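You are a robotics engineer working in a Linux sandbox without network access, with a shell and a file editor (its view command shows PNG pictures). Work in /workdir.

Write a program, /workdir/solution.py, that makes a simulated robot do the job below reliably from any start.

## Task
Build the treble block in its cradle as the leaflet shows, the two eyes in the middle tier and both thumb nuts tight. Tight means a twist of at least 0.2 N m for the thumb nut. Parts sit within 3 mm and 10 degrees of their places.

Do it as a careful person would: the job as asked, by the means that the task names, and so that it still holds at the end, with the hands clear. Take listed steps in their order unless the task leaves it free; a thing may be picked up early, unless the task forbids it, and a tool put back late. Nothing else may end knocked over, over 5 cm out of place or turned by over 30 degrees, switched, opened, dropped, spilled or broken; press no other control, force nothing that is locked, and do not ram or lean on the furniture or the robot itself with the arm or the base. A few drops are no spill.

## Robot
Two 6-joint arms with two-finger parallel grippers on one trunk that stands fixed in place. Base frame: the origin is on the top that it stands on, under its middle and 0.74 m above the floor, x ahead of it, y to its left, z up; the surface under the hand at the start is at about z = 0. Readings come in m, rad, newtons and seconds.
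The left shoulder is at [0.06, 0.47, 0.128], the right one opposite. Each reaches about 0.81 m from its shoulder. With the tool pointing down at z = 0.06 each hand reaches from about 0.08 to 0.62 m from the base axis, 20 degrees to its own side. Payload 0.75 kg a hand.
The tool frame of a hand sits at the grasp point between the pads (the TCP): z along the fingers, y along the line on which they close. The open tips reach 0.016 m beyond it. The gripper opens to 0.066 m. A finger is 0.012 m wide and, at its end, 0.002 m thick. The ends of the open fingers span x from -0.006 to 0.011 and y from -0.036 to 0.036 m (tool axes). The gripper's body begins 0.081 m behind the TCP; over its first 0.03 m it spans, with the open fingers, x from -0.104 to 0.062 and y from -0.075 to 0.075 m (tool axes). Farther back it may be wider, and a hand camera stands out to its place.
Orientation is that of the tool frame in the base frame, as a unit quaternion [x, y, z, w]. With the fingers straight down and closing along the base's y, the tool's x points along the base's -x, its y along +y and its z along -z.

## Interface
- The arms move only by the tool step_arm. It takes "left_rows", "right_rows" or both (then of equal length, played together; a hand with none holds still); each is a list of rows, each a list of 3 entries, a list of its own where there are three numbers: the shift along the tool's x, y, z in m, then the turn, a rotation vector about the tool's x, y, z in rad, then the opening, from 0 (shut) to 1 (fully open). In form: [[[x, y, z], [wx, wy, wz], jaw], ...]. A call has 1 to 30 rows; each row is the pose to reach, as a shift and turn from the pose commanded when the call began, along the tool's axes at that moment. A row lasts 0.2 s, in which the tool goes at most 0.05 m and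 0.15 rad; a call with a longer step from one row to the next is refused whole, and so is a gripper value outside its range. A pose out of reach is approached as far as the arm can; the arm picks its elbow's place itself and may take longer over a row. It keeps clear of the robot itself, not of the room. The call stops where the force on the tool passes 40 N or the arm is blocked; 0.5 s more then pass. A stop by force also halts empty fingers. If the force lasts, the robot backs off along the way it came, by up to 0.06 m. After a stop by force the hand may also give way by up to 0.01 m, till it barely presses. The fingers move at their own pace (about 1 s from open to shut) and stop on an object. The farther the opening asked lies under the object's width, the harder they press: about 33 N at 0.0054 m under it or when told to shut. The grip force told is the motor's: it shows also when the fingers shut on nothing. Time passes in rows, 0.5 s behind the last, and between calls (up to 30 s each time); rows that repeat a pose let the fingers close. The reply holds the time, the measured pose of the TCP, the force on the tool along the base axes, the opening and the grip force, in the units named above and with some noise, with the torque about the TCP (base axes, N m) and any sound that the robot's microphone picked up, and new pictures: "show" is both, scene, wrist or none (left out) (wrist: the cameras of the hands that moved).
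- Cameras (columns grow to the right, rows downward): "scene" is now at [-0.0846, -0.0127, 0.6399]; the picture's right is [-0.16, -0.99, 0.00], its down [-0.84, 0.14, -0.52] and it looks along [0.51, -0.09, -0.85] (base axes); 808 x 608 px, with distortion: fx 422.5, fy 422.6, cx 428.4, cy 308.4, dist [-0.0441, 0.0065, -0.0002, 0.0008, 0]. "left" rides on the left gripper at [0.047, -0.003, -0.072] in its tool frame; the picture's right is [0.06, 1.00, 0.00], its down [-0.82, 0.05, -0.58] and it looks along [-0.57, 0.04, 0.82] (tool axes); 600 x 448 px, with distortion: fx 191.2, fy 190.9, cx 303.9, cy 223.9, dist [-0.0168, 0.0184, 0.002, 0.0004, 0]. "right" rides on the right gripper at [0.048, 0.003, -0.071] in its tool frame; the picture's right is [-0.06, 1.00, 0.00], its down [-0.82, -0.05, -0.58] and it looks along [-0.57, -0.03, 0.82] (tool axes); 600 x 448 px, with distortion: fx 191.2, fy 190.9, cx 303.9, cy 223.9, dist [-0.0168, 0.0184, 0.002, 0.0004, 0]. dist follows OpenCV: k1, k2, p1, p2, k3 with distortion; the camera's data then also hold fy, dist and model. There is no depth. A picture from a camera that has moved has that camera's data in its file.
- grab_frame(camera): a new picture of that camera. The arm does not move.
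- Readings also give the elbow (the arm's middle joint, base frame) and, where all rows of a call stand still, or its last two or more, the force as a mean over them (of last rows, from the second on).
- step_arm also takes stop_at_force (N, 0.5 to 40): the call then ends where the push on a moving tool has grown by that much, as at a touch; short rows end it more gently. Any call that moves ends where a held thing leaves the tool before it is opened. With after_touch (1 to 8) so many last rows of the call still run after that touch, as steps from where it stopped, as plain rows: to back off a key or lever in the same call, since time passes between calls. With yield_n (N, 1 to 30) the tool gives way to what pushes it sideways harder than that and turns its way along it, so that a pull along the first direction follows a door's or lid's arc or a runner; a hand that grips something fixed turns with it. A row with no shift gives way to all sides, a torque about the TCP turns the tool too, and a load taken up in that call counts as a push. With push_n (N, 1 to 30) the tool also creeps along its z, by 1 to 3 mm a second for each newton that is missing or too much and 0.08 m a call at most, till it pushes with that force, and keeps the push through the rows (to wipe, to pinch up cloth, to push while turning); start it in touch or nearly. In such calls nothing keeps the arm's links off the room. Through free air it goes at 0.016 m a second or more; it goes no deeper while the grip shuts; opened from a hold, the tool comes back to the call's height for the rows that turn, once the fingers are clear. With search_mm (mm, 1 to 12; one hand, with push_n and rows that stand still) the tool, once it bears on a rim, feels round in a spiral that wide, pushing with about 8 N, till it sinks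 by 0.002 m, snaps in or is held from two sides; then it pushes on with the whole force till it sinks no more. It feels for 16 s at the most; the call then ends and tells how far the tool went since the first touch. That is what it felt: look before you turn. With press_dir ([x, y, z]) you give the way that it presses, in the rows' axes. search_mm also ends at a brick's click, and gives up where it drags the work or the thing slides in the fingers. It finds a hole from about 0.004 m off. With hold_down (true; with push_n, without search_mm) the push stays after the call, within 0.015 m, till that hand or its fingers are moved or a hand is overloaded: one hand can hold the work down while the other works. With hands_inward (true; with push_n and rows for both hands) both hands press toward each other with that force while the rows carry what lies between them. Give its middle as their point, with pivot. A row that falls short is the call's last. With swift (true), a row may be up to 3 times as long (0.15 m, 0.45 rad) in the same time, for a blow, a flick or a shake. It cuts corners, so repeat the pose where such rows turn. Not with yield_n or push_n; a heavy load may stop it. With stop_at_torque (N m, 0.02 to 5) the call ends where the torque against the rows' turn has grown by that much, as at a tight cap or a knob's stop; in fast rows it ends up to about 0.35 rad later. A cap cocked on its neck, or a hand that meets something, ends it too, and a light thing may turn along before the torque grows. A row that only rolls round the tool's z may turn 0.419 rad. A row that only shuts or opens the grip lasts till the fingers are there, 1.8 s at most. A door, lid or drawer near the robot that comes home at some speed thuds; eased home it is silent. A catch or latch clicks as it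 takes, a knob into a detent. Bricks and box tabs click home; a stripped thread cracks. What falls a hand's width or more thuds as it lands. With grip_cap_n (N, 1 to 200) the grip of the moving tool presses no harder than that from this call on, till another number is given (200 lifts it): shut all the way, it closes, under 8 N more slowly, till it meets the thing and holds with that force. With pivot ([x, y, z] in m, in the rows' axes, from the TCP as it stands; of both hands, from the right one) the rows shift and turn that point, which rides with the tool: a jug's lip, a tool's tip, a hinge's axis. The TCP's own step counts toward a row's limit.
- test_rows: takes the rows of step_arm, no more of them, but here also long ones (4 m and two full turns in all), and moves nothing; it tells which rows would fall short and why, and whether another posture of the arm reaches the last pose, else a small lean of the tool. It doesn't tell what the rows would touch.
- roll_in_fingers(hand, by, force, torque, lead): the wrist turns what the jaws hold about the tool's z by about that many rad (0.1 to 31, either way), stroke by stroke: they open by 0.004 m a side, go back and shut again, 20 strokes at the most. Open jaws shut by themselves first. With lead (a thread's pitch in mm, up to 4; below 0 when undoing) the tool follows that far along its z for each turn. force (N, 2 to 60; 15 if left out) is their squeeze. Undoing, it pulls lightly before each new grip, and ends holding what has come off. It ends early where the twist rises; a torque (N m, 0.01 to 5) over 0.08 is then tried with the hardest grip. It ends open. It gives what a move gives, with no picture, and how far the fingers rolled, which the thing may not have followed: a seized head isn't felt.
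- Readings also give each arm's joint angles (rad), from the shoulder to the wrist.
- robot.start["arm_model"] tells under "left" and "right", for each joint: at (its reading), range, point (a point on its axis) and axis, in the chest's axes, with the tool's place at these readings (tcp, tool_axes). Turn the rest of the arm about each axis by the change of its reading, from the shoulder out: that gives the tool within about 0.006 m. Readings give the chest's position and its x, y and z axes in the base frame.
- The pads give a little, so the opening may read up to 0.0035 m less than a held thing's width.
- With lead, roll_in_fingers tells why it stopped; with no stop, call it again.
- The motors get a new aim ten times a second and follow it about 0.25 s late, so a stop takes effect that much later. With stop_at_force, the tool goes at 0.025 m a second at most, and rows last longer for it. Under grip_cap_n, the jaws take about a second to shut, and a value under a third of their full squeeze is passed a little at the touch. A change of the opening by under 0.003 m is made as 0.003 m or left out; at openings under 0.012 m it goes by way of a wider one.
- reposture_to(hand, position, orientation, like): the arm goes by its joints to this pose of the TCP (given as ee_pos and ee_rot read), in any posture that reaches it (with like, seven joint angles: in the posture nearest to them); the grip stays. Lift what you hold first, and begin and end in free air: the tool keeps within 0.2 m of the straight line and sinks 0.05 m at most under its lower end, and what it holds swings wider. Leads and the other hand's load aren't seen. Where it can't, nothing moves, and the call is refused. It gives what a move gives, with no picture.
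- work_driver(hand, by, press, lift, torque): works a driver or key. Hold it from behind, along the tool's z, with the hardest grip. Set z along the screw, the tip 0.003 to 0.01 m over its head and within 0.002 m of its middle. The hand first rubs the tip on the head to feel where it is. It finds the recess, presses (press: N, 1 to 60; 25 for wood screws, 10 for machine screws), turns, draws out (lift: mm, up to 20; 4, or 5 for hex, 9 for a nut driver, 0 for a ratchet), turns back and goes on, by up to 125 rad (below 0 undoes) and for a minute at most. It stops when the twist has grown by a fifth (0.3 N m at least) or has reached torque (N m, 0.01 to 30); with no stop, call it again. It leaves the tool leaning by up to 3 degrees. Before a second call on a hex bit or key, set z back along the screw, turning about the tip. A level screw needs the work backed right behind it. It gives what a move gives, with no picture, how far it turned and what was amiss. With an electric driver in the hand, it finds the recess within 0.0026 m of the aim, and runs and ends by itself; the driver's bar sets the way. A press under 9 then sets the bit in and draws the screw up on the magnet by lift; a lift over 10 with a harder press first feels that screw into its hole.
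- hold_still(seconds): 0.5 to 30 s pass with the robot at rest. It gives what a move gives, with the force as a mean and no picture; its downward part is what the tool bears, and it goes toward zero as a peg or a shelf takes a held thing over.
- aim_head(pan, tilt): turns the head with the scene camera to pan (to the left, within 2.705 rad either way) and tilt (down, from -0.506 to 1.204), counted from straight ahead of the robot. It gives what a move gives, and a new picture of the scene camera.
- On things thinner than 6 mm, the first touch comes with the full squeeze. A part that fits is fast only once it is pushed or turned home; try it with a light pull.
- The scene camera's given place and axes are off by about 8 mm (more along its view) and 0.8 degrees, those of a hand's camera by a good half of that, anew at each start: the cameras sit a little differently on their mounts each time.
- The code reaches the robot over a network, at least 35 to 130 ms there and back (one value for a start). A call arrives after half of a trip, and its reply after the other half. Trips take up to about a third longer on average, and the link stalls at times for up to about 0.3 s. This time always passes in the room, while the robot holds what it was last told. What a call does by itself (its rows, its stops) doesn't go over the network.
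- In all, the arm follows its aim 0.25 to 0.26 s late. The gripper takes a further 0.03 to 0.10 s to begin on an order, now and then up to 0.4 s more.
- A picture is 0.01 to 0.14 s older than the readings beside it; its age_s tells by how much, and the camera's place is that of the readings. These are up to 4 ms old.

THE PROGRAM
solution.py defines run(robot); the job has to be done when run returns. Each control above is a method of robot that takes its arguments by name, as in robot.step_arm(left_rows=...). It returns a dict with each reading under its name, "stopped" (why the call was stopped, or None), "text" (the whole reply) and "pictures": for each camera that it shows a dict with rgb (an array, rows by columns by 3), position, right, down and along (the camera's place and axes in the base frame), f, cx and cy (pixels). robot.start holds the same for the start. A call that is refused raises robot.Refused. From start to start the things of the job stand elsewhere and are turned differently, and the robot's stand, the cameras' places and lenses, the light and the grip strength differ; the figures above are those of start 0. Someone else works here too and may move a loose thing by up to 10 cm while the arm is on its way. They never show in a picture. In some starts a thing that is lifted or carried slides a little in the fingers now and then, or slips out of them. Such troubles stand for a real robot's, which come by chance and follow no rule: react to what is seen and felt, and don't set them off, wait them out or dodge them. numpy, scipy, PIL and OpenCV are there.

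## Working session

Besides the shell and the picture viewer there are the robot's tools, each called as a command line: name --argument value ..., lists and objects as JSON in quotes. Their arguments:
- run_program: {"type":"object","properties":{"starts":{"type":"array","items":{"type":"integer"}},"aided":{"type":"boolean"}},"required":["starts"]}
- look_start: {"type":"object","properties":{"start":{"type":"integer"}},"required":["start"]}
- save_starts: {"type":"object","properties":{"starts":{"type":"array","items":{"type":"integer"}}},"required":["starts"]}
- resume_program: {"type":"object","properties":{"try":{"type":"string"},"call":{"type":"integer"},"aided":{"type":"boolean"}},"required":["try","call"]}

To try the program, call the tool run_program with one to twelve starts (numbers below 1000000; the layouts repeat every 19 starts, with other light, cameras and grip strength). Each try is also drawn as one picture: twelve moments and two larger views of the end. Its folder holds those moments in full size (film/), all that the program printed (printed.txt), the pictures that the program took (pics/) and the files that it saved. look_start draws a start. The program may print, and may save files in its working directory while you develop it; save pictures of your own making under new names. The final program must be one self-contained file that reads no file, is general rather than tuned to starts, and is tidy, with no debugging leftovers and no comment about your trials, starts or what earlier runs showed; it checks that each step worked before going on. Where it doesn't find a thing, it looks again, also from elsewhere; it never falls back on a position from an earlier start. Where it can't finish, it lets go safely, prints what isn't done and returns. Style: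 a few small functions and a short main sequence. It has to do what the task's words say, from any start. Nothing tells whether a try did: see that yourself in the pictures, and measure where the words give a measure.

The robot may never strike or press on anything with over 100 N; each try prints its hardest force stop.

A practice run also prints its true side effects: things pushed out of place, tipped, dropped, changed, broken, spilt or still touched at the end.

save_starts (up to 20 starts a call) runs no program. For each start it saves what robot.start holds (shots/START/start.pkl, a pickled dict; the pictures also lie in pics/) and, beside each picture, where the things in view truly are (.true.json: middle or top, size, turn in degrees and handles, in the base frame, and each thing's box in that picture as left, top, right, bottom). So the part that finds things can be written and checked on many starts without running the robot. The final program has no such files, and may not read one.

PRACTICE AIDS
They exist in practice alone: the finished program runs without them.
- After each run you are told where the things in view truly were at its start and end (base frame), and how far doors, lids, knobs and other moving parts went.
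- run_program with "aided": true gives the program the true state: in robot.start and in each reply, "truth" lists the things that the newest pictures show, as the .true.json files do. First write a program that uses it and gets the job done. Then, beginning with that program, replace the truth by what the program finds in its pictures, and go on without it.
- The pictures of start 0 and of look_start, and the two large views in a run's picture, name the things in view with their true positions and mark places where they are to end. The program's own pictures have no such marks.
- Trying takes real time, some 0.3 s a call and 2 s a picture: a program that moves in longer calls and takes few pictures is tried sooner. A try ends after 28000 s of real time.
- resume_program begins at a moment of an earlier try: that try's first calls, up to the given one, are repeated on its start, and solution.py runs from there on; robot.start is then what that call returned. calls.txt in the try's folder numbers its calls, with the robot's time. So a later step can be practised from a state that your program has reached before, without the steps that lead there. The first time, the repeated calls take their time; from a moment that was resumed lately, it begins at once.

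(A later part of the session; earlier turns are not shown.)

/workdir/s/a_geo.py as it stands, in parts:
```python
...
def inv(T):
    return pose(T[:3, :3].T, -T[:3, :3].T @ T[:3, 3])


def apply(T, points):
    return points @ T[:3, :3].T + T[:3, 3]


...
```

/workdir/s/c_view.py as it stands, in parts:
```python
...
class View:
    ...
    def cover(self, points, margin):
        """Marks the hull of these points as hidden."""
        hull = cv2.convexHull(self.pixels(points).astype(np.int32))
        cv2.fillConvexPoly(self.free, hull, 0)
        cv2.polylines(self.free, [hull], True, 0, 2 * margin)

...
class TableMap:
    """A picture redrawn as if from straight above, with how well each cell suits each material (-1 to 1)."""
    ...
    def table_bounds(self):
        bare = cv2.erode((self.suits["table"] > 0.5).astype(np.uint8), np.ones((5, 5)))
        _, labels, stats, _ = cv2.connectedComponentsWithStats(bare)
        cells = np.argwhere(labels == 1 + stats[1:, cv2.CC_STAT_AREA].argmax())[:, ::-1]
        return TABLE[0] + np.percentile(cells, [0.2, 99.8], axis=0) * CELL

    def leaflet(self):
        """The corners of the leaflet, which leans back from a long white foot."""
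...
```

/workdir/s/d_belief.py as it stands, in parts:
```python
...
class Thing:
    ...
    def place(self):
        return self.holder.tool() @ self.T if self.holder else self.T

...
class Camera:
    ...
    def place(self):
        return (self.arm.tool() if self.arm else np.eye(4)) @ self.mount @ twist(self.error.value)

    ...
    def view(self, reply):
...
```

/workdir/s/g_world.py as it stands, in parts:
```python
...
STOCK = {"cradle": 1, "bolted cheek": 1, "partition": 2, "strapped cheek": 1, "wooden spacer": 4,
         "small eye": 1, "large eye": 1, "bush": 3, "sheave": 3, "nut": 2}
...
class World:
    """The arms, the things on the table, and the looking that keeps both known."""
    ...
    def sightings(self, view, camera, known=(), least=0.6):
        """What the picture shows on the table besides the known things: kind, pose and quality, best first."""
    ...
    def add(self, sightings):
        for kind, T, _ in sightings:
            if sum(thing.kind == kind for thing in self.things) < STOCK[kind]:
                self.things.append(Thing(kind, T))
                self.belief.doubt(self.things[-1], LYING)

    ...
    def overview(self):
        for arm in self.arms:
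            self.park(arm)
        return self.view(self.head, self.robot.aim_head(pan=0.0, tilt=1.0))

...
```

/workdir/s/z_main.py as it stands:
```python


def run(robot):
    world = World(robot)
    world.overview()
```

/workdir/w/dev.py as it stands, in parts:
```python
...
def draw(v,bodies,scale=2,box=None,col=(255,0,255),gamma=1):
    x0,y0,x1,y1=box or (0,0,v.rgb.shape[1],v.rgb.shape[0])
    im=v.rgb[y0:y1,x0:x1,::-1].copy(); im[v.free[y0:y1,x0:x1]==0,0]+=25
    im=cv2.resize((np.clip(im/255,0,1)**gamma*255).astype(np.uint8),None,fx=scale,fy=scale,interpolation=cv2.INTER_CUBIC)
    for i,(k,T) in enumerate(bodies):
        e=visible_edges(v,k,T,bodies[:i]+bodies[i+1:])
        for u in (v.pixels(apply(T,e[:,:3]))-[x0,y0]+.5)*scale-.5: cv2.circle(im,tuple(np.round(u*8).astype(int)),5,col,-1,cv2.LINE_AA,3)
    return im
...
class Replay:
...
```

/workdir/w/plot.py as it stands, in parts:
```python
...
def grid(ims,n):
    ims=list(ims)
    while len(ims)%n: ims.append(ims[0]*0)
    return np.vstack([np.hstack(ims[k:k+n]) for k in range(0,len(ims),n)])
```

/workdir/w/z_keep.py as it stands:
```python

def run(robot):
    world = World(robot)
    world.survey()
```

run_program --starts '[19,20,21,22,23,24,25,26,27,28,29,30]' --aided true

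```text
start 19: the program ran to its end; ended at 22 s after 6 calls; force stops 0; side effects: none; picture: runs/017_start19/film.png
truly, at the start (base frame, m): bolted cheek middle [0.313, 0.063, 0.054], turned -6.0 degrees; wooden spacer middle [0.448, 0.13, 0.009], turned -10.0 degrees; wooden spacer middle [0.512, 0.216, 0.009], turned 129.0 degrees; sheave bush middle [0.525, -0.232, 0.008], turned 172.0 degrees; block sheave middle [0.447, -0.232, 0.008], turned -64.0 degrees; block partition middle [0.598, -0.505, 0.005], turned -145.0 degrees; large eye spacer middle [0.349, 0.316, 0.009], turned -102.0 degrees; small eye spacer middle [0.599, 0.236, 0.009], turned -130.0 degrees; sheave bush middle [0.553, -0.274, 0.008], turned -46.0 degrees; block sheave middle [0.339, -0.232, 0.008], turned -117.0 degrees; block partition middle [0.496, -0.04, 0.005], turned 124.0 degrees; wooden spacer middle [0.371, 0.185, 0.009], turned 107.0 degrees; wooden spacer middle [0.13, 0.298, 0.009], turned 138.0 degrees; sheave bush middle [0.176, -0.221, 0.008], turned 124.0 degrees; block sheave middle [0.192, -0.455, 0.008], turned 32.0 degrees; strapped cheek middle [0.21, -0.07, 0.007], turned 154.0 degrees
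truly, at the end (base frame, m): bolted cheek middle [0.313, 0.063, 0.054], turned -6.0 degrees; wooden spacer middle [0.448, 0.13, 0.009], turned -10.0 degrees; wooden spacer middle [0.512, 0.216, 0.009], turned 129.0 degrees; sheave bush middle [0.525, -0.232, 0.008], turned 172.0 degrees; block sheave middle [0.447, -0.232, 0.008], turned -64.0 degrees; block partition middle [0.598, -0.505, 0.005], turned -145.0 degrees; large eye spacer middle [0.349, 0.316, 0.009], turned -102.0 degrees; small eye spacer middle [0.599, 0.236, 0.009], turned -130.0 degrees; sheave bush middle [0.553, -0.274, 0.008], turned -46.0 degrees; block sheave middle [0.339, -0.232, 0.008], turned -117.0 degrees; block partition middle [0.496, -0.04, 0.005], turned 124.0 degrees; wooden spacer middle [0.371, 0.185, 0.009], turned 107.0 degrees; wooden spacer middle [0.13, 0.298, 0.009], turned 138.0 degrees; sheave bush middle [0.176, -0.221, 0.008], turned 124.0 degrees; block sheave middle [0.192, -0.455, 0.008], turned 32.0 degrees; strapped cheek middle [0.21, -0.07, 0.007], turned 154.0 degrees
travel left 55 0.0 [0. 0.]
travel right 18 0.0 [0. 0.]
real 12 cpu 1

start 20: the program ran to its end; ended at 24 s after 7 calls; force stops 0; side effects: none; picture: runs/017_start20/film.png
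truly, at the start (base frame, m): bolted cheek middle [0.504, 0.251, 0.054], turned -44.0 degrees; wooden spacer middle [0.547, 0.46, 0.009], turned -45.0 degrees; wooden spacer middle [0.238, -0.034, 0.009], turned -74.0 degrees; sheave bush middle [0.494, -0.22, 0.008], turned 53.0 degrees; block sheave middle [0.309, 0.162, 0.008], turned -20.0 degrees; block partition middle [0.386, -0.08, 0.005], turned -153.0 degrees; large eye spacer middle [0.339, 0.532, 0.009], turned 134.0 degrees; small eye spacer middle [0.271, 0.378, 0.009], turned -171.0 degrees; sheave bush middle [0.305, 0.024, 0.008], turned 88.0 degrees; block sheave middle [0.599, -0.167, 0.008], turned -140.0 degrees; block partition middle [0.511, 0.073, 0.005], turned 114.0 degrees; wooden spacer middle [0.186, 0.364, 0.009], turned -144.0 degrees; wooden spacer middle [0.237, 0.171, 0.009], turned 8.0 degrees; sheave bush middle [0.53, -0.128, 0.008], turned -46.0 degrees; block sheave middle [0.254, -0.118, 0.008], turned 8.0 degrees; strapped cheek middle [0.383, 0.341, 0.007], turned -96.0 degrees
truly, at the end (base frame, m): bolted cheek middle [0.504, 0.251, 0.054], turned -44.0 degrees; wooden spacer middle [0.547, 0.46, 0.009], turned -45.0 degrees; wooden spacer middle [0.238, -0.034, 0.009], turned -74.0 degrees; sheave bush middle [0.494, -0.22, 0.008], turned 53.0 degrees; block sheave middle [0.309, 0.162, 0.008], turned -20.0 degrees; block partition middle [0.386, -0.08, 0.005], turned -153.0 degrees; large eye spacer middle [0.339, 0.532, 0.009], turned 134.0 degrees; small eye spacer middle [0.271, 0.378, 0.009], turned -171.0 degrees; sheave bush middle [0.305, 0.024, 0.008], turned 88.0 degrees; block sheave middle [0.599, -0.167, 0.008], turned -140.0 degrees; block partition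 middle [0.511, 0.073, 0.005], turned 114.0 degrees; wooden spacer middle [0.186, 0.364, 0.009], turned -144.0 degrees; wooden spacer middle [0.237, 0.171, 0.009], turned 8.0 degrees; sheave bush middle [0.53, -0.128, 0.008], turned -46.0 degrees; block sheave middle [0.254, -0.118, 0.008], turned 8.0 degrees; strapped cheek middle [0.383, 0.341, 0.007], turned -96.0 degrees
travel left 30 0.0 [0. 0.]
travel right 49 0.0 [0. 0.]
real 13 cpu 1

start 21: the program ran to its end; ended at 21 s after 7 calls; force stops 0; side effects: none; picture: runs/017_start21/film.png
truly, at the start (base frame, m): bolted cheek middle [0.524, 0.336, 0.054], turned 15.0 degrees; wooden spacer middle [0.411, 0.388, 0.009], turned -132.0 degrees; wooden spacer middle [0.326, 0.162, 0.009], turned -53.0 degrees; sheave bush middle [0.182, -0.268, 0.008], turned -57.0 degrees; block sheave middle [0.197, -0.029, 0.008], turned 55.0 degrees; block partition middle [0.418, -0.175, 0.005], turned 10.0 degrees; large eye spacer middle [0.292, 0.268, 0.009], turned -47.0 degrees; small eye spacer middle [0.333, 0.493, 0.009], turned 114.0 degrees; sheave bush middle [0.341, -0.07, 0.008], turned 167.0 degrees; block sheave middle [0.511, -0.069, 0.008], turned -48.0 degrees; block partition middle [0.583, -0.282, 0.005], turned -86.0 degrees; wooden spacer middle [0.441, 0.478, 0.009], turned 117.0 degrees; wooden spacer middle [0.244, 0.404, 0.009], turned 120.0 degrees; sheave bush middle [0.264, -0.092, 0.008], turned 142.0 degrees; block sheave middle [0.32, -0.339, 0.008], turned -80.0 degrees; strapped cheek middle [0.481, 0.196, 0.007], turned -63.0 degrees
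truly, at the end (base frame, m): bolted cheek middle [0.524, 0.336, 0.054], turned 15.0 degrees; wooden spacer middle [0.411, 0.388, 0.009], turned -132.0 degrees; wooden spacer middle [0.326, 0.162, 0.009], turned -53.0 degrees; sheave bush middle [0.182, -0.268, 0.008], turned -57.0 degrees; block sheave middle [0.197, -0.029, 0.008], turned 55.0 degrees; block partition middle [0.418, -0.175, 0.005], turned 10.0 degrees; large eye spacer middle [0.292, 0.268, 0.009], turned -47.0 degrees; small eye spacer middle [0.333, 0.493, 0.009], turned 114.0 degrees; sheave bush middle [0.341, -0.07, 0.008], turned 167.0 degrees; block sheave middle [0.511, -0.069, 0.008], turned -48.0 degrees; block partition middle [0.583, -0.282, 0.005], turned -86.0 degrees; wooden spacer middle [0.441, 0.478, 0.009], turned 117.0 degrees; wooden spacer middle [0.244, 0.404, 0.009], turned 120.0 degrees; sheave bush middle [0.264, -0.092, 0.008], turned 142.0 degrees; block sheave middle [0.32, -0.339, 0.008], turned -80.0 degrees; strapped cheek middle [0.481, 0.196, 0.007], turned -63.0 degrees
travel left 26 0.0 [0. 0.]
travel right 41 0.0 [0. 0.]
real 11 cpu 1

start 22: the program ran to its end; ended at 22 s after 7 calls; force stops 0; side effects: none; picture: runs/017_start22/film.png
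truly, at the start (base frame, m): bolted cheek middle [0.55, 0.389, 0.054], turned -78.0 degrees; wooden spacer middle [0.151, -0.15, 0.009], turned 14.0 degrees; wooden spacer middle [0.317, -0.021, 0.009], turned -26.0 degrees; sheave bush middle [0.383, -0.305, 0.008], turned 72.0 degrees; block sheave middle [0.294, -0.322, 0.008], turned 13.0 degrees; block partition middle [0.509, 0.074, 0.005], turned -152.0 degrees; large eye spacer middle [0.459, 0.197, 0.009], turned 10.0 degrees; small eye spacer middle [0.236, 0.094, 0.009], turned -155.0 degrees; sheave bush middle [0.512, -0.23, 0.008], turned -2.0 degrees; block sheave middle [0.272, -0.454, 0.008], turned -135.0 degrees; block partition middle [0.49, -0.104, 0.005], turned -122.0 degrees; wooden spacer middle [0.157, 0.222, 0.009], turned 127.0 degrees; wooden spacer middle [0.135, 0.34, 0.009], turned 35.0 degrees; sheave bush middle [0.258, -0.03, 0.008], turned 26.0 degrees; block sheave middle [0.501, -0.381, 0.008], turned -63.0 degrees; strapped cheek middle [0.331, 0.169, 0.007], turned -79.0 degrees
truly, at the end (base frame, m): bolted cheek middle [0.55, 0.389, 0.054], turned -78.0 degrees; wooden spacer middle [0.151, -0.15, 0.009], turned 14.0 degrees; wooden spacer middle [0.317, -0.021, 0.009], turned -26.0 degrees; sheave bush middle [0.383, -0.305, 0.008], turned 72.0 degrees; block sheave middle [0.294, -0.322, 0.008], turned 13.0 degrees; block partition middle [0.509, 0.074, 0.005], turned -152.0 degrees; large eye spacer middle [0.459, 0.197, 0.009], turned 10.0 degrees; small eye spacer middle [0.236, 0.094, 0.009], turned -155.0 degrees; sheave bush middle [0.512, -0.23, 0.008], turned -2.0 degrees; block sheave middle [0.272, -0.454, 0.008], turned -135.0 degrees; block partition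 middle [0.49, -0.104, 0.005], turned -122.0 degrees; wooden spacer middle [0.157, 0.222, 0.009], turned 127.0 degrees; wooden spacer middle [0.135, 0.34, 0.009], turned 35.0 degrees; sheave bush middle [0.258, -0.03, 0.008], turned 26.0 degrees; block sheave middle [0.501, -0.381, 0.008], turned -63.0 degrees; strapped cheek middle [0.331, 0.169, 0.007], turned -79.0 degrees
travel left 36 0.0 [0. 0.]
travel right 38 0.0 [0. 0.]
real 12 cpu 1

start 23: the program ran to its end; ended at 22 s after 7 calls; force stops 0; side effects: none; picture: runs/017_start23/film.png
truly, at the start (base frame, m): bolted cheek middle [0.453, 0.209, 0.054], turned 56.0 degrees; wooden spacer middle [0.219, 0.405, 0.009], turned 115.0 degrees; wooden spacer middle [0.235, -0.009, 0.009], turned 28.0 degrees; sheave bush middle [0.111, 0.096, 0.008], turned 167.0 degrees; block sheave middle [0.303, 0.24, 0.008], turned 20.0 degrees; block partition middle [0.198, 0.13, 0.005], turned -67.0 degrees; large eye spacer middle [0.487, 0.346, 0.009], turned 142.0 degrees; small eye spacer middle [0.504, 0.462, 0.009], turned -20.0 degrees; sheave bush middle [0.491, 0.104, 0.008], turned 79.0 degrees; block sheave middle [0.377, -0.187, 0.008], turned -102.0 degrees; block partition middle [0.172, -0.271, 0.005], turned -127.0 degrees; wooden spacer middle [0.367, 0.485, 0.009], turned 50.0 degrees; wooden spacer middle [0.109, 0.276, 0.009], turned 144.0 degrees; sheave bush middle [0.444, -0.164, 0.008], turned 140.0 degrees; block sheave middle [0.373, -0.078, 0.008], turned -128.0 degrees; strapped cheek middle [0.333, 0.367, 0.007], turned 6.0 degrees
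truly, at the end (base frame, m): bolted cheek middle [0.453, 0.209, 0.054], turned 56.0 degrees; wooden spacer middle [0.219, 0.405, 0.009], turned 115.0 degrees; wooden spacer middle [0.235, -0.009, 0.009], turned 28.0 degrees; sheave bush middle [0.111, 0.096, 0.008], turned 167.0 degrees; block sheave middle [0.303, 0.24, 0.008], turned 20.0 degrees; block partition middle [0.198, 0.13, 0.005], turned -67.0 degrees; large eye spacer middle [0.487, 0.346, 0.009], turned 142.0 degrees; small eye spacer middle [0.504, 0.462, 0.009], turned -20.0 degrees; sheave bush middle [0.491, 0.104, 0.008], turned 79.0 degrees; block sheave middle [0.377, -0.187, 0.008], turned -102.0 degrees; block partition middle [0.172, -0.271, 0.005], turned -127.0 degrees; wooden spacer middle [0.367, 0.485, 0.009], turned 50.0 degrees; wooden spacer middle [0.109, 0.276, 0.009], turned 144.0 degrees; sheave bush middle [0.444, -0.164, 0.008], turned 140.0 degrees; block sheave middle [0.373, -0.078, 0.008], turned -128.0 degrees; strapped cheek middle [0.333, 0.367, 0.007], turned 6.0 degrees
travel left 20 0.0 [0. 0.]
travel right 56 0.0 [0. 0.]
real 12 cpu 1

start 24: the program ran to its end; ended at 22 s after 7 calls; force stops 0; side effects: none; picture: runs/017_start24/film.png
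truly, at the start (base frame, m): bolted cheek middle [0.51, 0.134, 0.054], turned 76.0 degrees; wooden spacer middle [0.311, 0.037, 0.009], turned -62.0 degrees; wooden spacer middle [0.388, 0.181, 0.009], turned -65.0 degrees; sheave bush middle [0.265, 0.126, 0.008], turned 93.0 degrees; block sheave middle [0.225, -0.132, 0.008], turned 142.0 degrees; block partition middle [0.341, -0.206, 0.005], turned 92.0 degrees; large eye spacer middle [0.528, 0.315, 0.009], turned -144.0 degrees; small eye spacer middle [0.425, 0.276, 0.009], turned -163.0 degrees; sheave bush middle [0.235, -0.01, 0.008], turned 56.0 degrees; block sheave middle [0.37, -0.345, 0.008], turned 32.0 degrees; block partition middle [0.506, -0.247, 0.005], turned -10.0 degrees; wooden spacer middle [0.222, 0.055, 0.009], turned -158.0 degrees; wooden spacer middle [0.34, 0.373, 0.009], turned 109.0 degrees; sheave bush middle [0.546, -0.347, 0.008], turned 126.0 degrees; block sheave middle [0.151, -0.333, 0.008], turned -160.0 degrees; strapped cheek middle [0.509, 0.005, 0.007], turned 170.0 degrees
truly, at the end (base frame, m): bolted cheek middle [0.51, 0.134, 0.054], turned 76.0 degrees; wooden spacer middle [0.311, 0.037, 0.009], turned -62.0 degrees; wooden spacer middle [0.388, 0.181, 0.009], turned -65.0 degrees; sheave bush middle [0.265, 0.126, 0.008], turned 93.0 degrees; block sheave middle [0.225, -0.132, 0.008], turned 142.0 degrees; block partition middle [0.341, -0.206, 0.005], turned 92.0 degrees; large eye spacer middle [0.528, 0.315, 0.009], turned -144.0 degrees; small eye spacer middle [0.425, 0.276, 0.009], turned -163.0 degrees; sheave bush middle [0.235, -0.01, 0.008], turned 56.0 degrees; block sheave middle [0.37, -0.345, 0.008], turned 32.0 degrees; block partition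 middle [0.506, -0.247, 0.005], turned -10.0 degrees; wooden spacer middle [0.222, 0.055, 0.009], turned -158.0 degrees; wooden spacer middle [0.34, 0.373, 0.009], turned 109.0 degrees; sheave bush middle [0.546, -0.347, 0.008], turned 126.0 degrees; block sheave middle [0.151, -0.333, 0.008], turned -160.0 degrees; strapped cheek middle [0.509, 0.005, 0.007], turned 170.0 degrees
travel left 34 0.0 [0. 0.]
travel right 37 0.0 [0. 0.]
real 12 cpu 1

start 25: the program ran to its end; ended at 23 s after 7 calls; force stops 0; side effects: none; picture: runs/017_start25/film.png
truly, at the start (base frame, m): bolted cheek middle [0.536, 0.235, 0.054], turned -78.0 degrees; wooden spacer middle [0.215, 0.079, 0.009], turned -17.0 degrees; wooden spacer middle [0.346, 0.383, 0.009], turned 120.0 degrees; sheave bush middle [0.17, -0.328, 0.008], turned -9.0 degrees; block sheave middle [0.497, -0.01, 0.008], turned -114.0 degrees; block partition middle [0.286, -0.266, 0.005], turned 25.0 degrees; large eye spacer middle [0.302, -0.021, 0.009], turned -20.0 degrees; small eye spacer middle [0.301, 0.087, 0.009], turned -66.0 degrees; sheave bush middle [0.506, -0.257, 0.008], turned -144.0 degrees; block sheave middle [0.295, -0.107, 0.008], turned 66.0 degrees; block partition middle [0.413, -0.498, 0.005], turned 6.0 degrees; wooden spacer middle [0.239, 0.208, 0.009], turned 116.0 degrees; wooden spacer middle [0.44, 0.351, 0.009], turned 164.0 degrees; sheave bush middle [0.407, -0.226, 0.008], turned 137.0 degrees; block sheave middle [0.43, -0.351, 0.008], turned 147.0 degrees; strapped cheek middle [0.358, 0.215, 0.007], turned 11.0 degrees
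truly, at the end (base frame, m): bolted cheek middle [0.536, 0.235, 0.054], turned -78.0 degrees; wooden spacer middle [0.215, 0.079, 0.009], turned -17.0 degrees; wooden spacer middle [0.346, 0.383, 0.009], turned 120.0 degrees; sheave bush middle [0.17, -0.328, 0.008], turned -9.0 degrees; block sheave middle [0.497, -0.01, 0.008], turned -114.0 degrees; block partition middle [0.286, -0.266, 0.005], turned 25.0 degrees; large eye spacer middle [0.302, -0.021, 0.009], turned -20.0 degrees; small eye spacer middle [0.301, 0.087, 0.009], turned -66.0 degrees; sheave bush middle [0.506, -0.257, 0.008], turned -144.0 degrees; block sheave middle [0.295, -0.107, 0.008], turned 66.0 degrees; block partition middle [0.413, -0.498, 0.005], turned 6.0 degrees; wooden spacer middle [0.239, 0.208, 0.009], turned 116.0 degrees; wooden spacer middle [0.44, 0.351, 0.009], turned 164.0 degrees; sheave bush middle [0.407, -0.226, 0.008], turned 137.0 degrees; block sheave middle [0.43, -0.351, 0.008], turned 147.0 degrees; strapped cheek middle [0.358, 0.215, 0.007], turned 11.0 degrees
travel left 44 0.0 [0. 0.]
travel right 35 0.0 [0. 0.]
real 12 cpu 1

start 26: the program ran to its end; ended at 22 s after 7 calls; force stops 0; side effects: none; picture: runs/017_start26/film.png
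truly, at the start (base frame, m): bolted cheek middle [0.374, 0.31, 0.054], turned -4.0 degrees; wooden spacer middle [0.486, 0.287, 0.009], turned 99.0 degrees; wooden spacer middle [0.238, 0.003, 0.009], turned -93.0 degrees; sheave bush middle [0.422, -0.209, 0.008], turned -9.0 degrees; block sheave middle [0.312, -0.3, 0.008], turned 72.0 degrees; block partition middle [0.567, -0.444, 0.005], turned -2.0 degrees; large eye spacer middle [0.39, 0.492, 0.009], turned -2.0 degrees; small eye spacer middle [0.366, 0.422, 0.009], turned -89.0 degrees; sheave bush middle [0.105, -0.164, 0.008], turned -65.0 degrees; block sheave middle [0.478, -0.14, 0.008], turned 20.0 degrees; block partition middle [0.226, -0.149, 0.005], turned 42.0 degrees; wooden spacer middle [0.254, 0.186, 0.009], turned -89.0 degrees; wooden spacer middle [0.536, 0.106, 0.009], turned -60.0 degrees; sheave bush middle [0.383, -0.361, 0.008], turned 8.0 degrees; block sheave middle [0.16, -0.338, 0.008], turned -145.0 degrees; strapped cheek middle [0.273, 0.431, 0.007], turned 85.0 degrees
truly, at the end (base frame, m): bolted cheek middle [0.374, 0.31, 0.054], turned -4.0 degrees; wooden spacer middle [0.486, 0.287, 0.009], turned 99.0 degrees; wooden spacer middle [0.238, 0.003, 0.009], turned -93.0 degrees; sheave bush middle [0.422, -0.209, 0.008], turned -9.0 degrees; block sheave middle [0.312, -0.3, 0.008], turned 72.0 degrees; block partition middle [0.567, -0.444, 0.005], turned -2.0 degrees; large eye spacer middle [0.39, 0.492, 0.009], turned -2.0 degrees; small eye spacer middle [0.366, 0.422, 0.009], turned -89.0 degrees; sheave bush middle [0.105, -0.164, 0.008], turned -65.0 degrees; block sheave middle [0.478, -0.14, 0.008], turned 20.0 degrees; block partition middle [0.226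, -0.149, 0.005], turned 42.0 degrees; wooden spacer middle [0.254, 0.186, 0.009], turned -89.0 degrees; wooden spacer middle [0.536, 0.106, 0.009], turned -60.0 degrees; sheave bush middle [0.383, -0.361, 0.008], turned 8.0 degrees; block sheave middle [0.16, -0.338, 0.008], turned -145.0 degrees; strapped cheek middle [0.273, 0.431, 0.007], turned 85.0 degrees
travel left 31 0.0 [0. 0.]
travel right 42 0.0 [0. 0.]
real 13 cpu 1

start 27: the program ran to its end; ended at 22 s after 7 calls; force stops 0; side effects: none; picture: runs/017_start27/film.png
truly, at the start (base frame, m): bolted cheek middle [0.377, 0.201, 0.054], turned 39.0 degrees; wooden spacer middle [0.513, 0.211, 0.009], turned -136.0 degrees; wooden spacer middle [0.525, 0.109, 0.009], turned 91.0 degrees; sheave bush middle [0.556, -0.168, 0.008], turned -168.0 degrees; block sheave middle [0.354, -0.141, 0.008], turned 68.0 degrees; block partition middle [0.462, -0.152, 0.005], turned 87.0 degrees; large eye spacer middle [0.221, 0.237, 0.009], turned 101.0 degrees; small eye spacer middle [0.321, 0.371, 0.009], turned -50.0 degrees; sheave bush middle [0.135, -0.05, 0.008], turned -177.0 degrees; block sheave middle [0.162, -0.305, 0.008], turned -42.0 degrees; block partition middle [0.233, 0.035, 0.005], turned 141.0 degrees; wooden spacer middle [0.372, 0.53, 0.009], turned 102.0 degrees; wooden spacer middle [0.115, 0.352, 0.009], turned 121.0 degrees; sheave bush middle [0.55, -0.246, 0.008], turned -89.0 degrees; block sheave middle [0.262, -0.288, 0.008], turned 45.0 degrees; strapped cheek middle [0.541, 0.321, 0.007], turned 44.0 degrees
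truly, at the end (base frame, m): bolted cheek middle [0.377, 0.201, 0.054], turned 39.0 degrees; wooden spacer middle [0.513, 0.211, 0.009], turned -136.0 degrees; wooden spacer middle [0.525, 0.109, 0.009], turned 91.0 degrees; sheave bush middle [0.556, -0.168, 0.008], turned -168.0 degrees; block sheave middle [0.354, -0.141, 0.008], turned 68.0 degrees; block partition middle [0.462, -0.152, 0.005], turned 87.0 degrees; large eye spacer middle [0.221, 0.237, 0.009], turned 101.0 degrees; small eye spacer middle [0.321, 0.371, 0.009], turned -50.0 degrees; sheave bush middle [0.135, -0.05, 0.008], turned -177.0 degrees; block sheave middle [0.162, -0.305, 0.008], turned -42.0 degrees; block partition middle [0.233, 0.035, 0.005], turned 141.0 degrees; wooden spacer middle [0.372, 0.53, 0.009], turned 102.0 degrees; wooden spacer middle [0.115, 0.352, 0.009], turned 121.0 degrees; sheave bush middle [0.55, -0.246, 0.008], turned -89.0 degrees; block sheave middle [0.262, -0.288, 0.008], turned 45.0 degrees; strapped cheek middle [0.541, 0.321, 0.007], turned 44.0 degrees
travel left 34 0.0 [0. 0.]
travel right 41 0.0 [0. 0.]
real 12 cpu 1

start 28: the program ran to its end; ended at 22 s after 7 calls; force stops 0; side effects: none; picture: runs/017_start28/film.png
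truly, at the start (base frame, m): bolted cheek middle [0.45, 0.158, 0.054], turned -144.0 degrees; wooden spacer middle [0.141, 0.365, 0.009], turned -53.0 degrees; wooden spacer middle [0.251, 0.323, 0.009], turned 12.0 degrees; sheave bush middle [0.055, -0.271, 0.008], turned 68.0 degrees; block sheave middle [0.257, -0.357, 0.008], turned 140.0 degrees; block partition middle [0.376, -0.248, 0.005], turned -78.0 degrees; large eye spacer middle [0.383, 0.332, 0.009], turned -65.0 degrees; small eye spacer middle [0.171, 0.143, 0.009], turned 12.0 degrees; sheave bush middle [0.155, 0.047, 0.008], turned 143.0 degrees; block sheave middle [0.113, -0.129, 0.008], turned 67.0 degrees; block partition middle [0.492, -0.236, 0.005], turned -98.0 degrees; wooden spacer middle [0.226, -0.015, 0.009], turned -151.0 degrees; wooden spacer middle [0.186, 0.24, 0.009], turned 171.0 degrees; sheave bush middle [0.62, -0.308, 0.008], turned 110.0 degrees; block sheave middle [0.243, -0.114, 0.008], turned -30.0 degrees; strapped cheek middle [0.276, 0.161, 0.007], turned -70.0 degrees
truly, at the end (base frame, m): bolted cheek middle [0.45, 0.158, 0.054], turned -144.0 degrees; wooden spacer middle [0.141, 0.365, 0.009], turned -53.0 degrees; wooden spacer middle [0.251, 0.323, 0.009], turned 12.0 degrees; sheave bush middle [0.055, -0.271, 0.008], turned 68.0 degrees; block sheave middle [0.257, -0.357, 0.008], turned 140.0 degrees; block partition middle [0.376, -0.248, 0.005], turned -78.0 degrees; large eye spacer middle [0.383, 0.332, 0.009], turned -65.0 degrees; small eye spacer middle [0.171, 0.143, 0.009], turned 12.0 degrees; sheave bush middle [0.155, 0.047, 0.008], turned 143.0 degrees; block sheave middle [0.113, -0.129, 0.008], turned 67.0 degrees; block partition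 middle [0.492, -0.236, 0.005], turned -98.0 degrees; wooden spacer middle [0.226, -0.015, 0.009], turned -151.0 degrees; wooden spacer middle [0.186, 0.24, 0.009], turned 171.0 degrees; sheave bush middle [0.62, -0.308, 0.008], turned 110.0 degrees; block sheave middle [0.243, -0.114, 0.008], turned -30.0 degrees; strapped cheek middle [0.276, 0.161, 0.007], turned -70.0 degrees
travel left 43 0.0 [0. 0.]
travel right 32 0.0 [0. 0.]
real 12 cpu 1

start 29: the program ran to its end; ended at 22 s after 7 calls; force stops 0; side effects: none; picture: runs/017_start29/film.png
truly, at the start (base frame, m): bolted cheek middle [0.328, 0.39, 0.054], turned -114.0 degrees; wooden spacer middle [0.223, 0.082, 0.009], turned -136.0 degrees; wooden spacer middle [0.281, -0.082, 0.009], turned -143.0 degrees; sheave bush middle [0.29, -0.265, 0.008], turned -111.0 degrees; block sheave middle [0.159, -0.12, 0.008], turned 127.0 degrees; block partition middle [0.458, -0.077, 0.005], turned 179.0 degrees; large eye spacer middle [0.459, 0.411, 0.009], turned -134.0 degrees; small eye spacer middle [0.281, 0.58, 0.009], turned 114.0 degrees; sheave bush middle [0.396, -0.174, 0.008], turned -16.0 degrees; block sheave middle [0.291, -0.173, 0.008], turned -139.0 degrees; block partition middle [0.478, 0.039, 0.005], turned -69.0 degrees; wooden spacer middle [0.221, 0.497, 0.009], turned -18.0 degrees; wooden spacer middle [0.184, 0.185, 0.009], turned -136.0 degrees; sheave bush middle [0.512, -0.162, 0.008], turned -41.0 degrees; block sheave middle [0.163, -0.232, 0.008], turned 178.0 degrees; strapped cheek middle [0.338, 0.243, 0.007], turned -165.0 degrees
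truly, at the end (base frame, m): bolted cheek middle [0.328, 0.39, 0.054], turned -114.0 degrees; wooden spacer middle [0.223, 0.082, 0.009], turned -136.0 degrees; wooden spacer middle [0.281, -0.082, 0.009], turned -143.0 degrees; sheave bush middle [0.29, -0.265, 0.008], turned -111.0 degrees; block sheave middle [0.159, -0.12, 0.008], turned 127.0 degrees; block partition middle [0.458, -0.077, 0.005], turned 179.0 degrees; large eye spacer middle [0.459, 0.411, 0.009], turned -134.0 degrees; small eye spacer middle [0.281, 0.58, 0.009], turned 114.0 degrees; sheave bush middle [0.396, -0.174, 0.008], turned -16.0 degrees; block sheave middle [0.291, -0.173, 0.008], turned -139.0 degrees; block partition middle [0.478, 0.039, 0.005], turned -69.0 degrees; wooden spacer middle [0.221, 0.497, 0.009], turned -18.0 degrees; wooden spacer middle [0.184, 0.185, 0.009], turned -136.0 degrees; sheave bush middle [0.512, -0.162, 0.008], turned -41.0 degrees; block sheave middle [0.163, -0.232, 0.008], turned 178.0 degrees; strapped cheek middle [0.338, 0.243, 0.007], turned -165.0 degrees
travel left 35 0.0 [0. 0.]
travel right 37 0.0 [0. 0.]
real 12 cpu 1

start 30: the program ran to its end; ended at 22 s after 7 calls; force stops 0; side effects: none; picture: runs/017_start30/film.png
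truly, at the start (base frame, m): bolted cheek middle [0.21, 0.355, 0.054], turned 133.0 degrees; wooden spacer middle [0.1, 0.006, 0.009], turned 39.0 degrees; wooden spacer middle [0.488, 0.153, 0.009], turned -10.0 degrees; sheave bush middle [0.211, -0.33, 0.008], turned -1.0 degrees; block sheave middle [0.348, 0.115, 0.008], turned -51.0 degrees; block partition middle [0.34, -0.259, 0.005], turned -56.0 degrees; large eye spacer middle [0.456, 0.326, 0.009], turned 14.0 degrees; small eye spacer middle [0.354, 0.367, 0.009], turned -77.0 degrees; sheave bush middle [0.168, -0.296, 0.008], turned -8.0 degrees; block sheave middle [0.257, 0.033, 0.008], turned 57.0 degrees; block partition middle [0.514, -0.34, 0.005], turned -52.0 degrees; wooden spacer middle [0.249, 0.168, 0.009], turned -167.0 degrees; wooden spacer middle [0.292, 0.246, 0.009], turned -125.0 degrees; sheave bush middle [0.204, -0.036, 0.008], turned 136.0 degrees; block sheave middle [0.216, -0.119, 0.008], turned 105.0 degrees; strapped cheek middle [0.466, 0.012, 0.007], turned -44.0 degrees
truly, at the end (base frame, m): bolted cheek middle [0.21, 0.355, 0.054], turned 133.0 degrees; wooden spacer middle [0.1, 0.006, 0.009], turned 39.0 degrees; wooden spacer middle [0.488, 0.153, 0.009], turned -10.0 degrees; sheave bush middle [0.211, -0.33, 0.008], turned -1.0 degrees; block sheave middle [0.348, 0.115, 0.008], turned -51.0 degrees; block partition middle [0.34, -0.259, 0.005], turned -56.0 degrees; large eye spacer middle [0.456, 0.326, 0.009], turned 14.0 degrees; small eye spacer middle [0.354, 0.367, 0.009], turned -77.0 degrees; sheave bush middle [0.168, -0.296, 0.008], turned -8.0 degrees; block sheave middle [0.257, 0.033, 0.008], turned 57.0 degrees; block partition middle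 [0.514, -0.34, 0.005], turned -52.0 degrees; wooden spacer middle [0.249, 0.168, 0.009], turned -167.0 degrees; wooden spacer middle [0.292, 0.246, 0.009], turned -125.0 degrees; sheave bush middle [0.204, -0.036, 0.008], turned 136.0 degrees; block sheave middle [0.216, -0.119, 0.008], turned 105.0 degrees; strapped cheek middle [0.466, 0.012, 0.007], turned -44.0 degrees
travel left 32 0.0 [0. 0.]
travel right 43 0.0 [0. 0.]
real 12 cpu 1
```

```bash
cd /workdir && cp w/z_keep.py s/z_main.py && cat > w/t17.py <<'E'
from dev import *
import io,contextlib,os
runs=[os.path.basename(p) for p in sorted(glob.glob('runs/017*'))]+['016']
ims=[]
for run in runs:
    r=Replay(run); w=World(r)
    with contextlib.redirect_stdout(io.StringIO()): view=w.overview()
    table=TableMap(view,w.head.place()); w.table=table.table_bounds()
    try: w.leaflet=table.leaflet()
    except Trouble: print('no leaflet'); continue
    view.cover(apply(inv(w.head.place()),w.leaflet),3)
    t=time.time(); S=w.sightings(view,w.head,least=0); t=time.time()-t
    w.add([s for s in S]); 
    miss={k:n-sum(s[0]==k for s in S) for k,n in STOCK.items() if n!=sum(s[0]==k for s in S)}
    print(run,'%.1f'%t,w.leaflet[:2,:2].ravel(),miss,[(s[0],round(float(s[2]),2)) for s in S if s[2]<1.45])
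    ims.append(draw(view,[(s[0],inv(w.head.place())@s[1]) for s in S],1)[:520])
cv2.imwrite('w/a.png',grid(ims[:6],2)); cv2.imwrite('w/b.png',grid(ims[6:12],2))
E
time python3 w/t17.py
```

```text
017_start19 2.2 [ 0.582 -0.259  0.582  0.156] {'sheave': -1, 'nut': 2} [('bush', 1.45), ('sheave', 0.61)]
017_start20 7.1 [ 0.468 -0.76   0.468 -0.635] {'small eye': -1, 'large eye': -5, 'sheave': -1} [('nut', 1.44), ('small eye', 1.32), ('large eye', 1.26), ('nut', 1.2), ('large eye', 1.18), ('large eye', 1.05), ('large eye', 1.02), ('large eye', 0.83), ('sheave', 0.7)]
017_start21 2.4 [ 0.594 -0.198  0.594  0.221] {'sheave': -2, 'nut': 1} [('strapped cheek', 1.43), ('nut', 1.3), ('bush', 1.28), ('sheave', 0.74), ('sheave', 0.74)]
017_start22 2.3 [ 0.612 -0.247  0.612  0.185] {'nut': 1} []
017_start23 2.8 [ 0.561 -0.091  0.561  0.276] {'bush': -1, 'nut': 1} [('nut', 1.25), ('bush', 0.99)]
017_start24 2.6 [ 0.609 -0.217  0.609  0.206] {'bush': -1, 'sheave': -1, 'nut': 1} [('bush', 1.43), ('nut', 1.22), ('bush', 1.16), ('sheave', 0.67)]
017_start25 2.4 [ 0.547 -0.311  0.547  0.101] {'sheave': -1, 'nut': 2} [('bush', 1.42), ('cradle', 1.4), ('sheave', 0.64)]
017_start26 2.1 [ 0.6   -0.225  0.6    0.203] {'nut': 1} [('bush', 1.3)]
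017_start27 2.6 [ 0.618 -0.204  0.618  0.227] {'bush': -1, 'nut': 1} [('bush', 0.94)]
017_start28 2.2 [ 0.543 -0.241  0.543  0.188] {'small eye': -1, 'sheave': -1, 'nut': 1} [('nut', 1.39), ('small eye', 0.64), ('sheave', 0.6)]
017_start29 2.1 [ 0.552 -0.136  0.552  0.282] {'sheave': -2, 'nut': 1} [('nut', 1.23), ('sheave', 0.65), ('sheave', 0.63)]
017_start30 1.9 [ 0.531 -0.225  0.531  0.186] {'sheave': -2} [('partition', 1.44), ('strapped cheek', 1.38), ('nut', 1.36), ('cradle', 1.31), ('nut', 1.18), ('sheave', 0.75), ('sheave', 0.6)]
016 2.1 [ 0.562 -0.226  0.562  0.185] {'bush': -1, 'sheave': -2, 'nut': 1} [('strapped cheek', 1.39), ('partition', 1.38), ('bolted cheek', 1.34), ('cradle', 1.11), ('bush', 1.03), ('sheave', 0.73), ('sheave', 0.65)]
real	0m44.640s
user	0m43.964s
sys	0m0.587s
```

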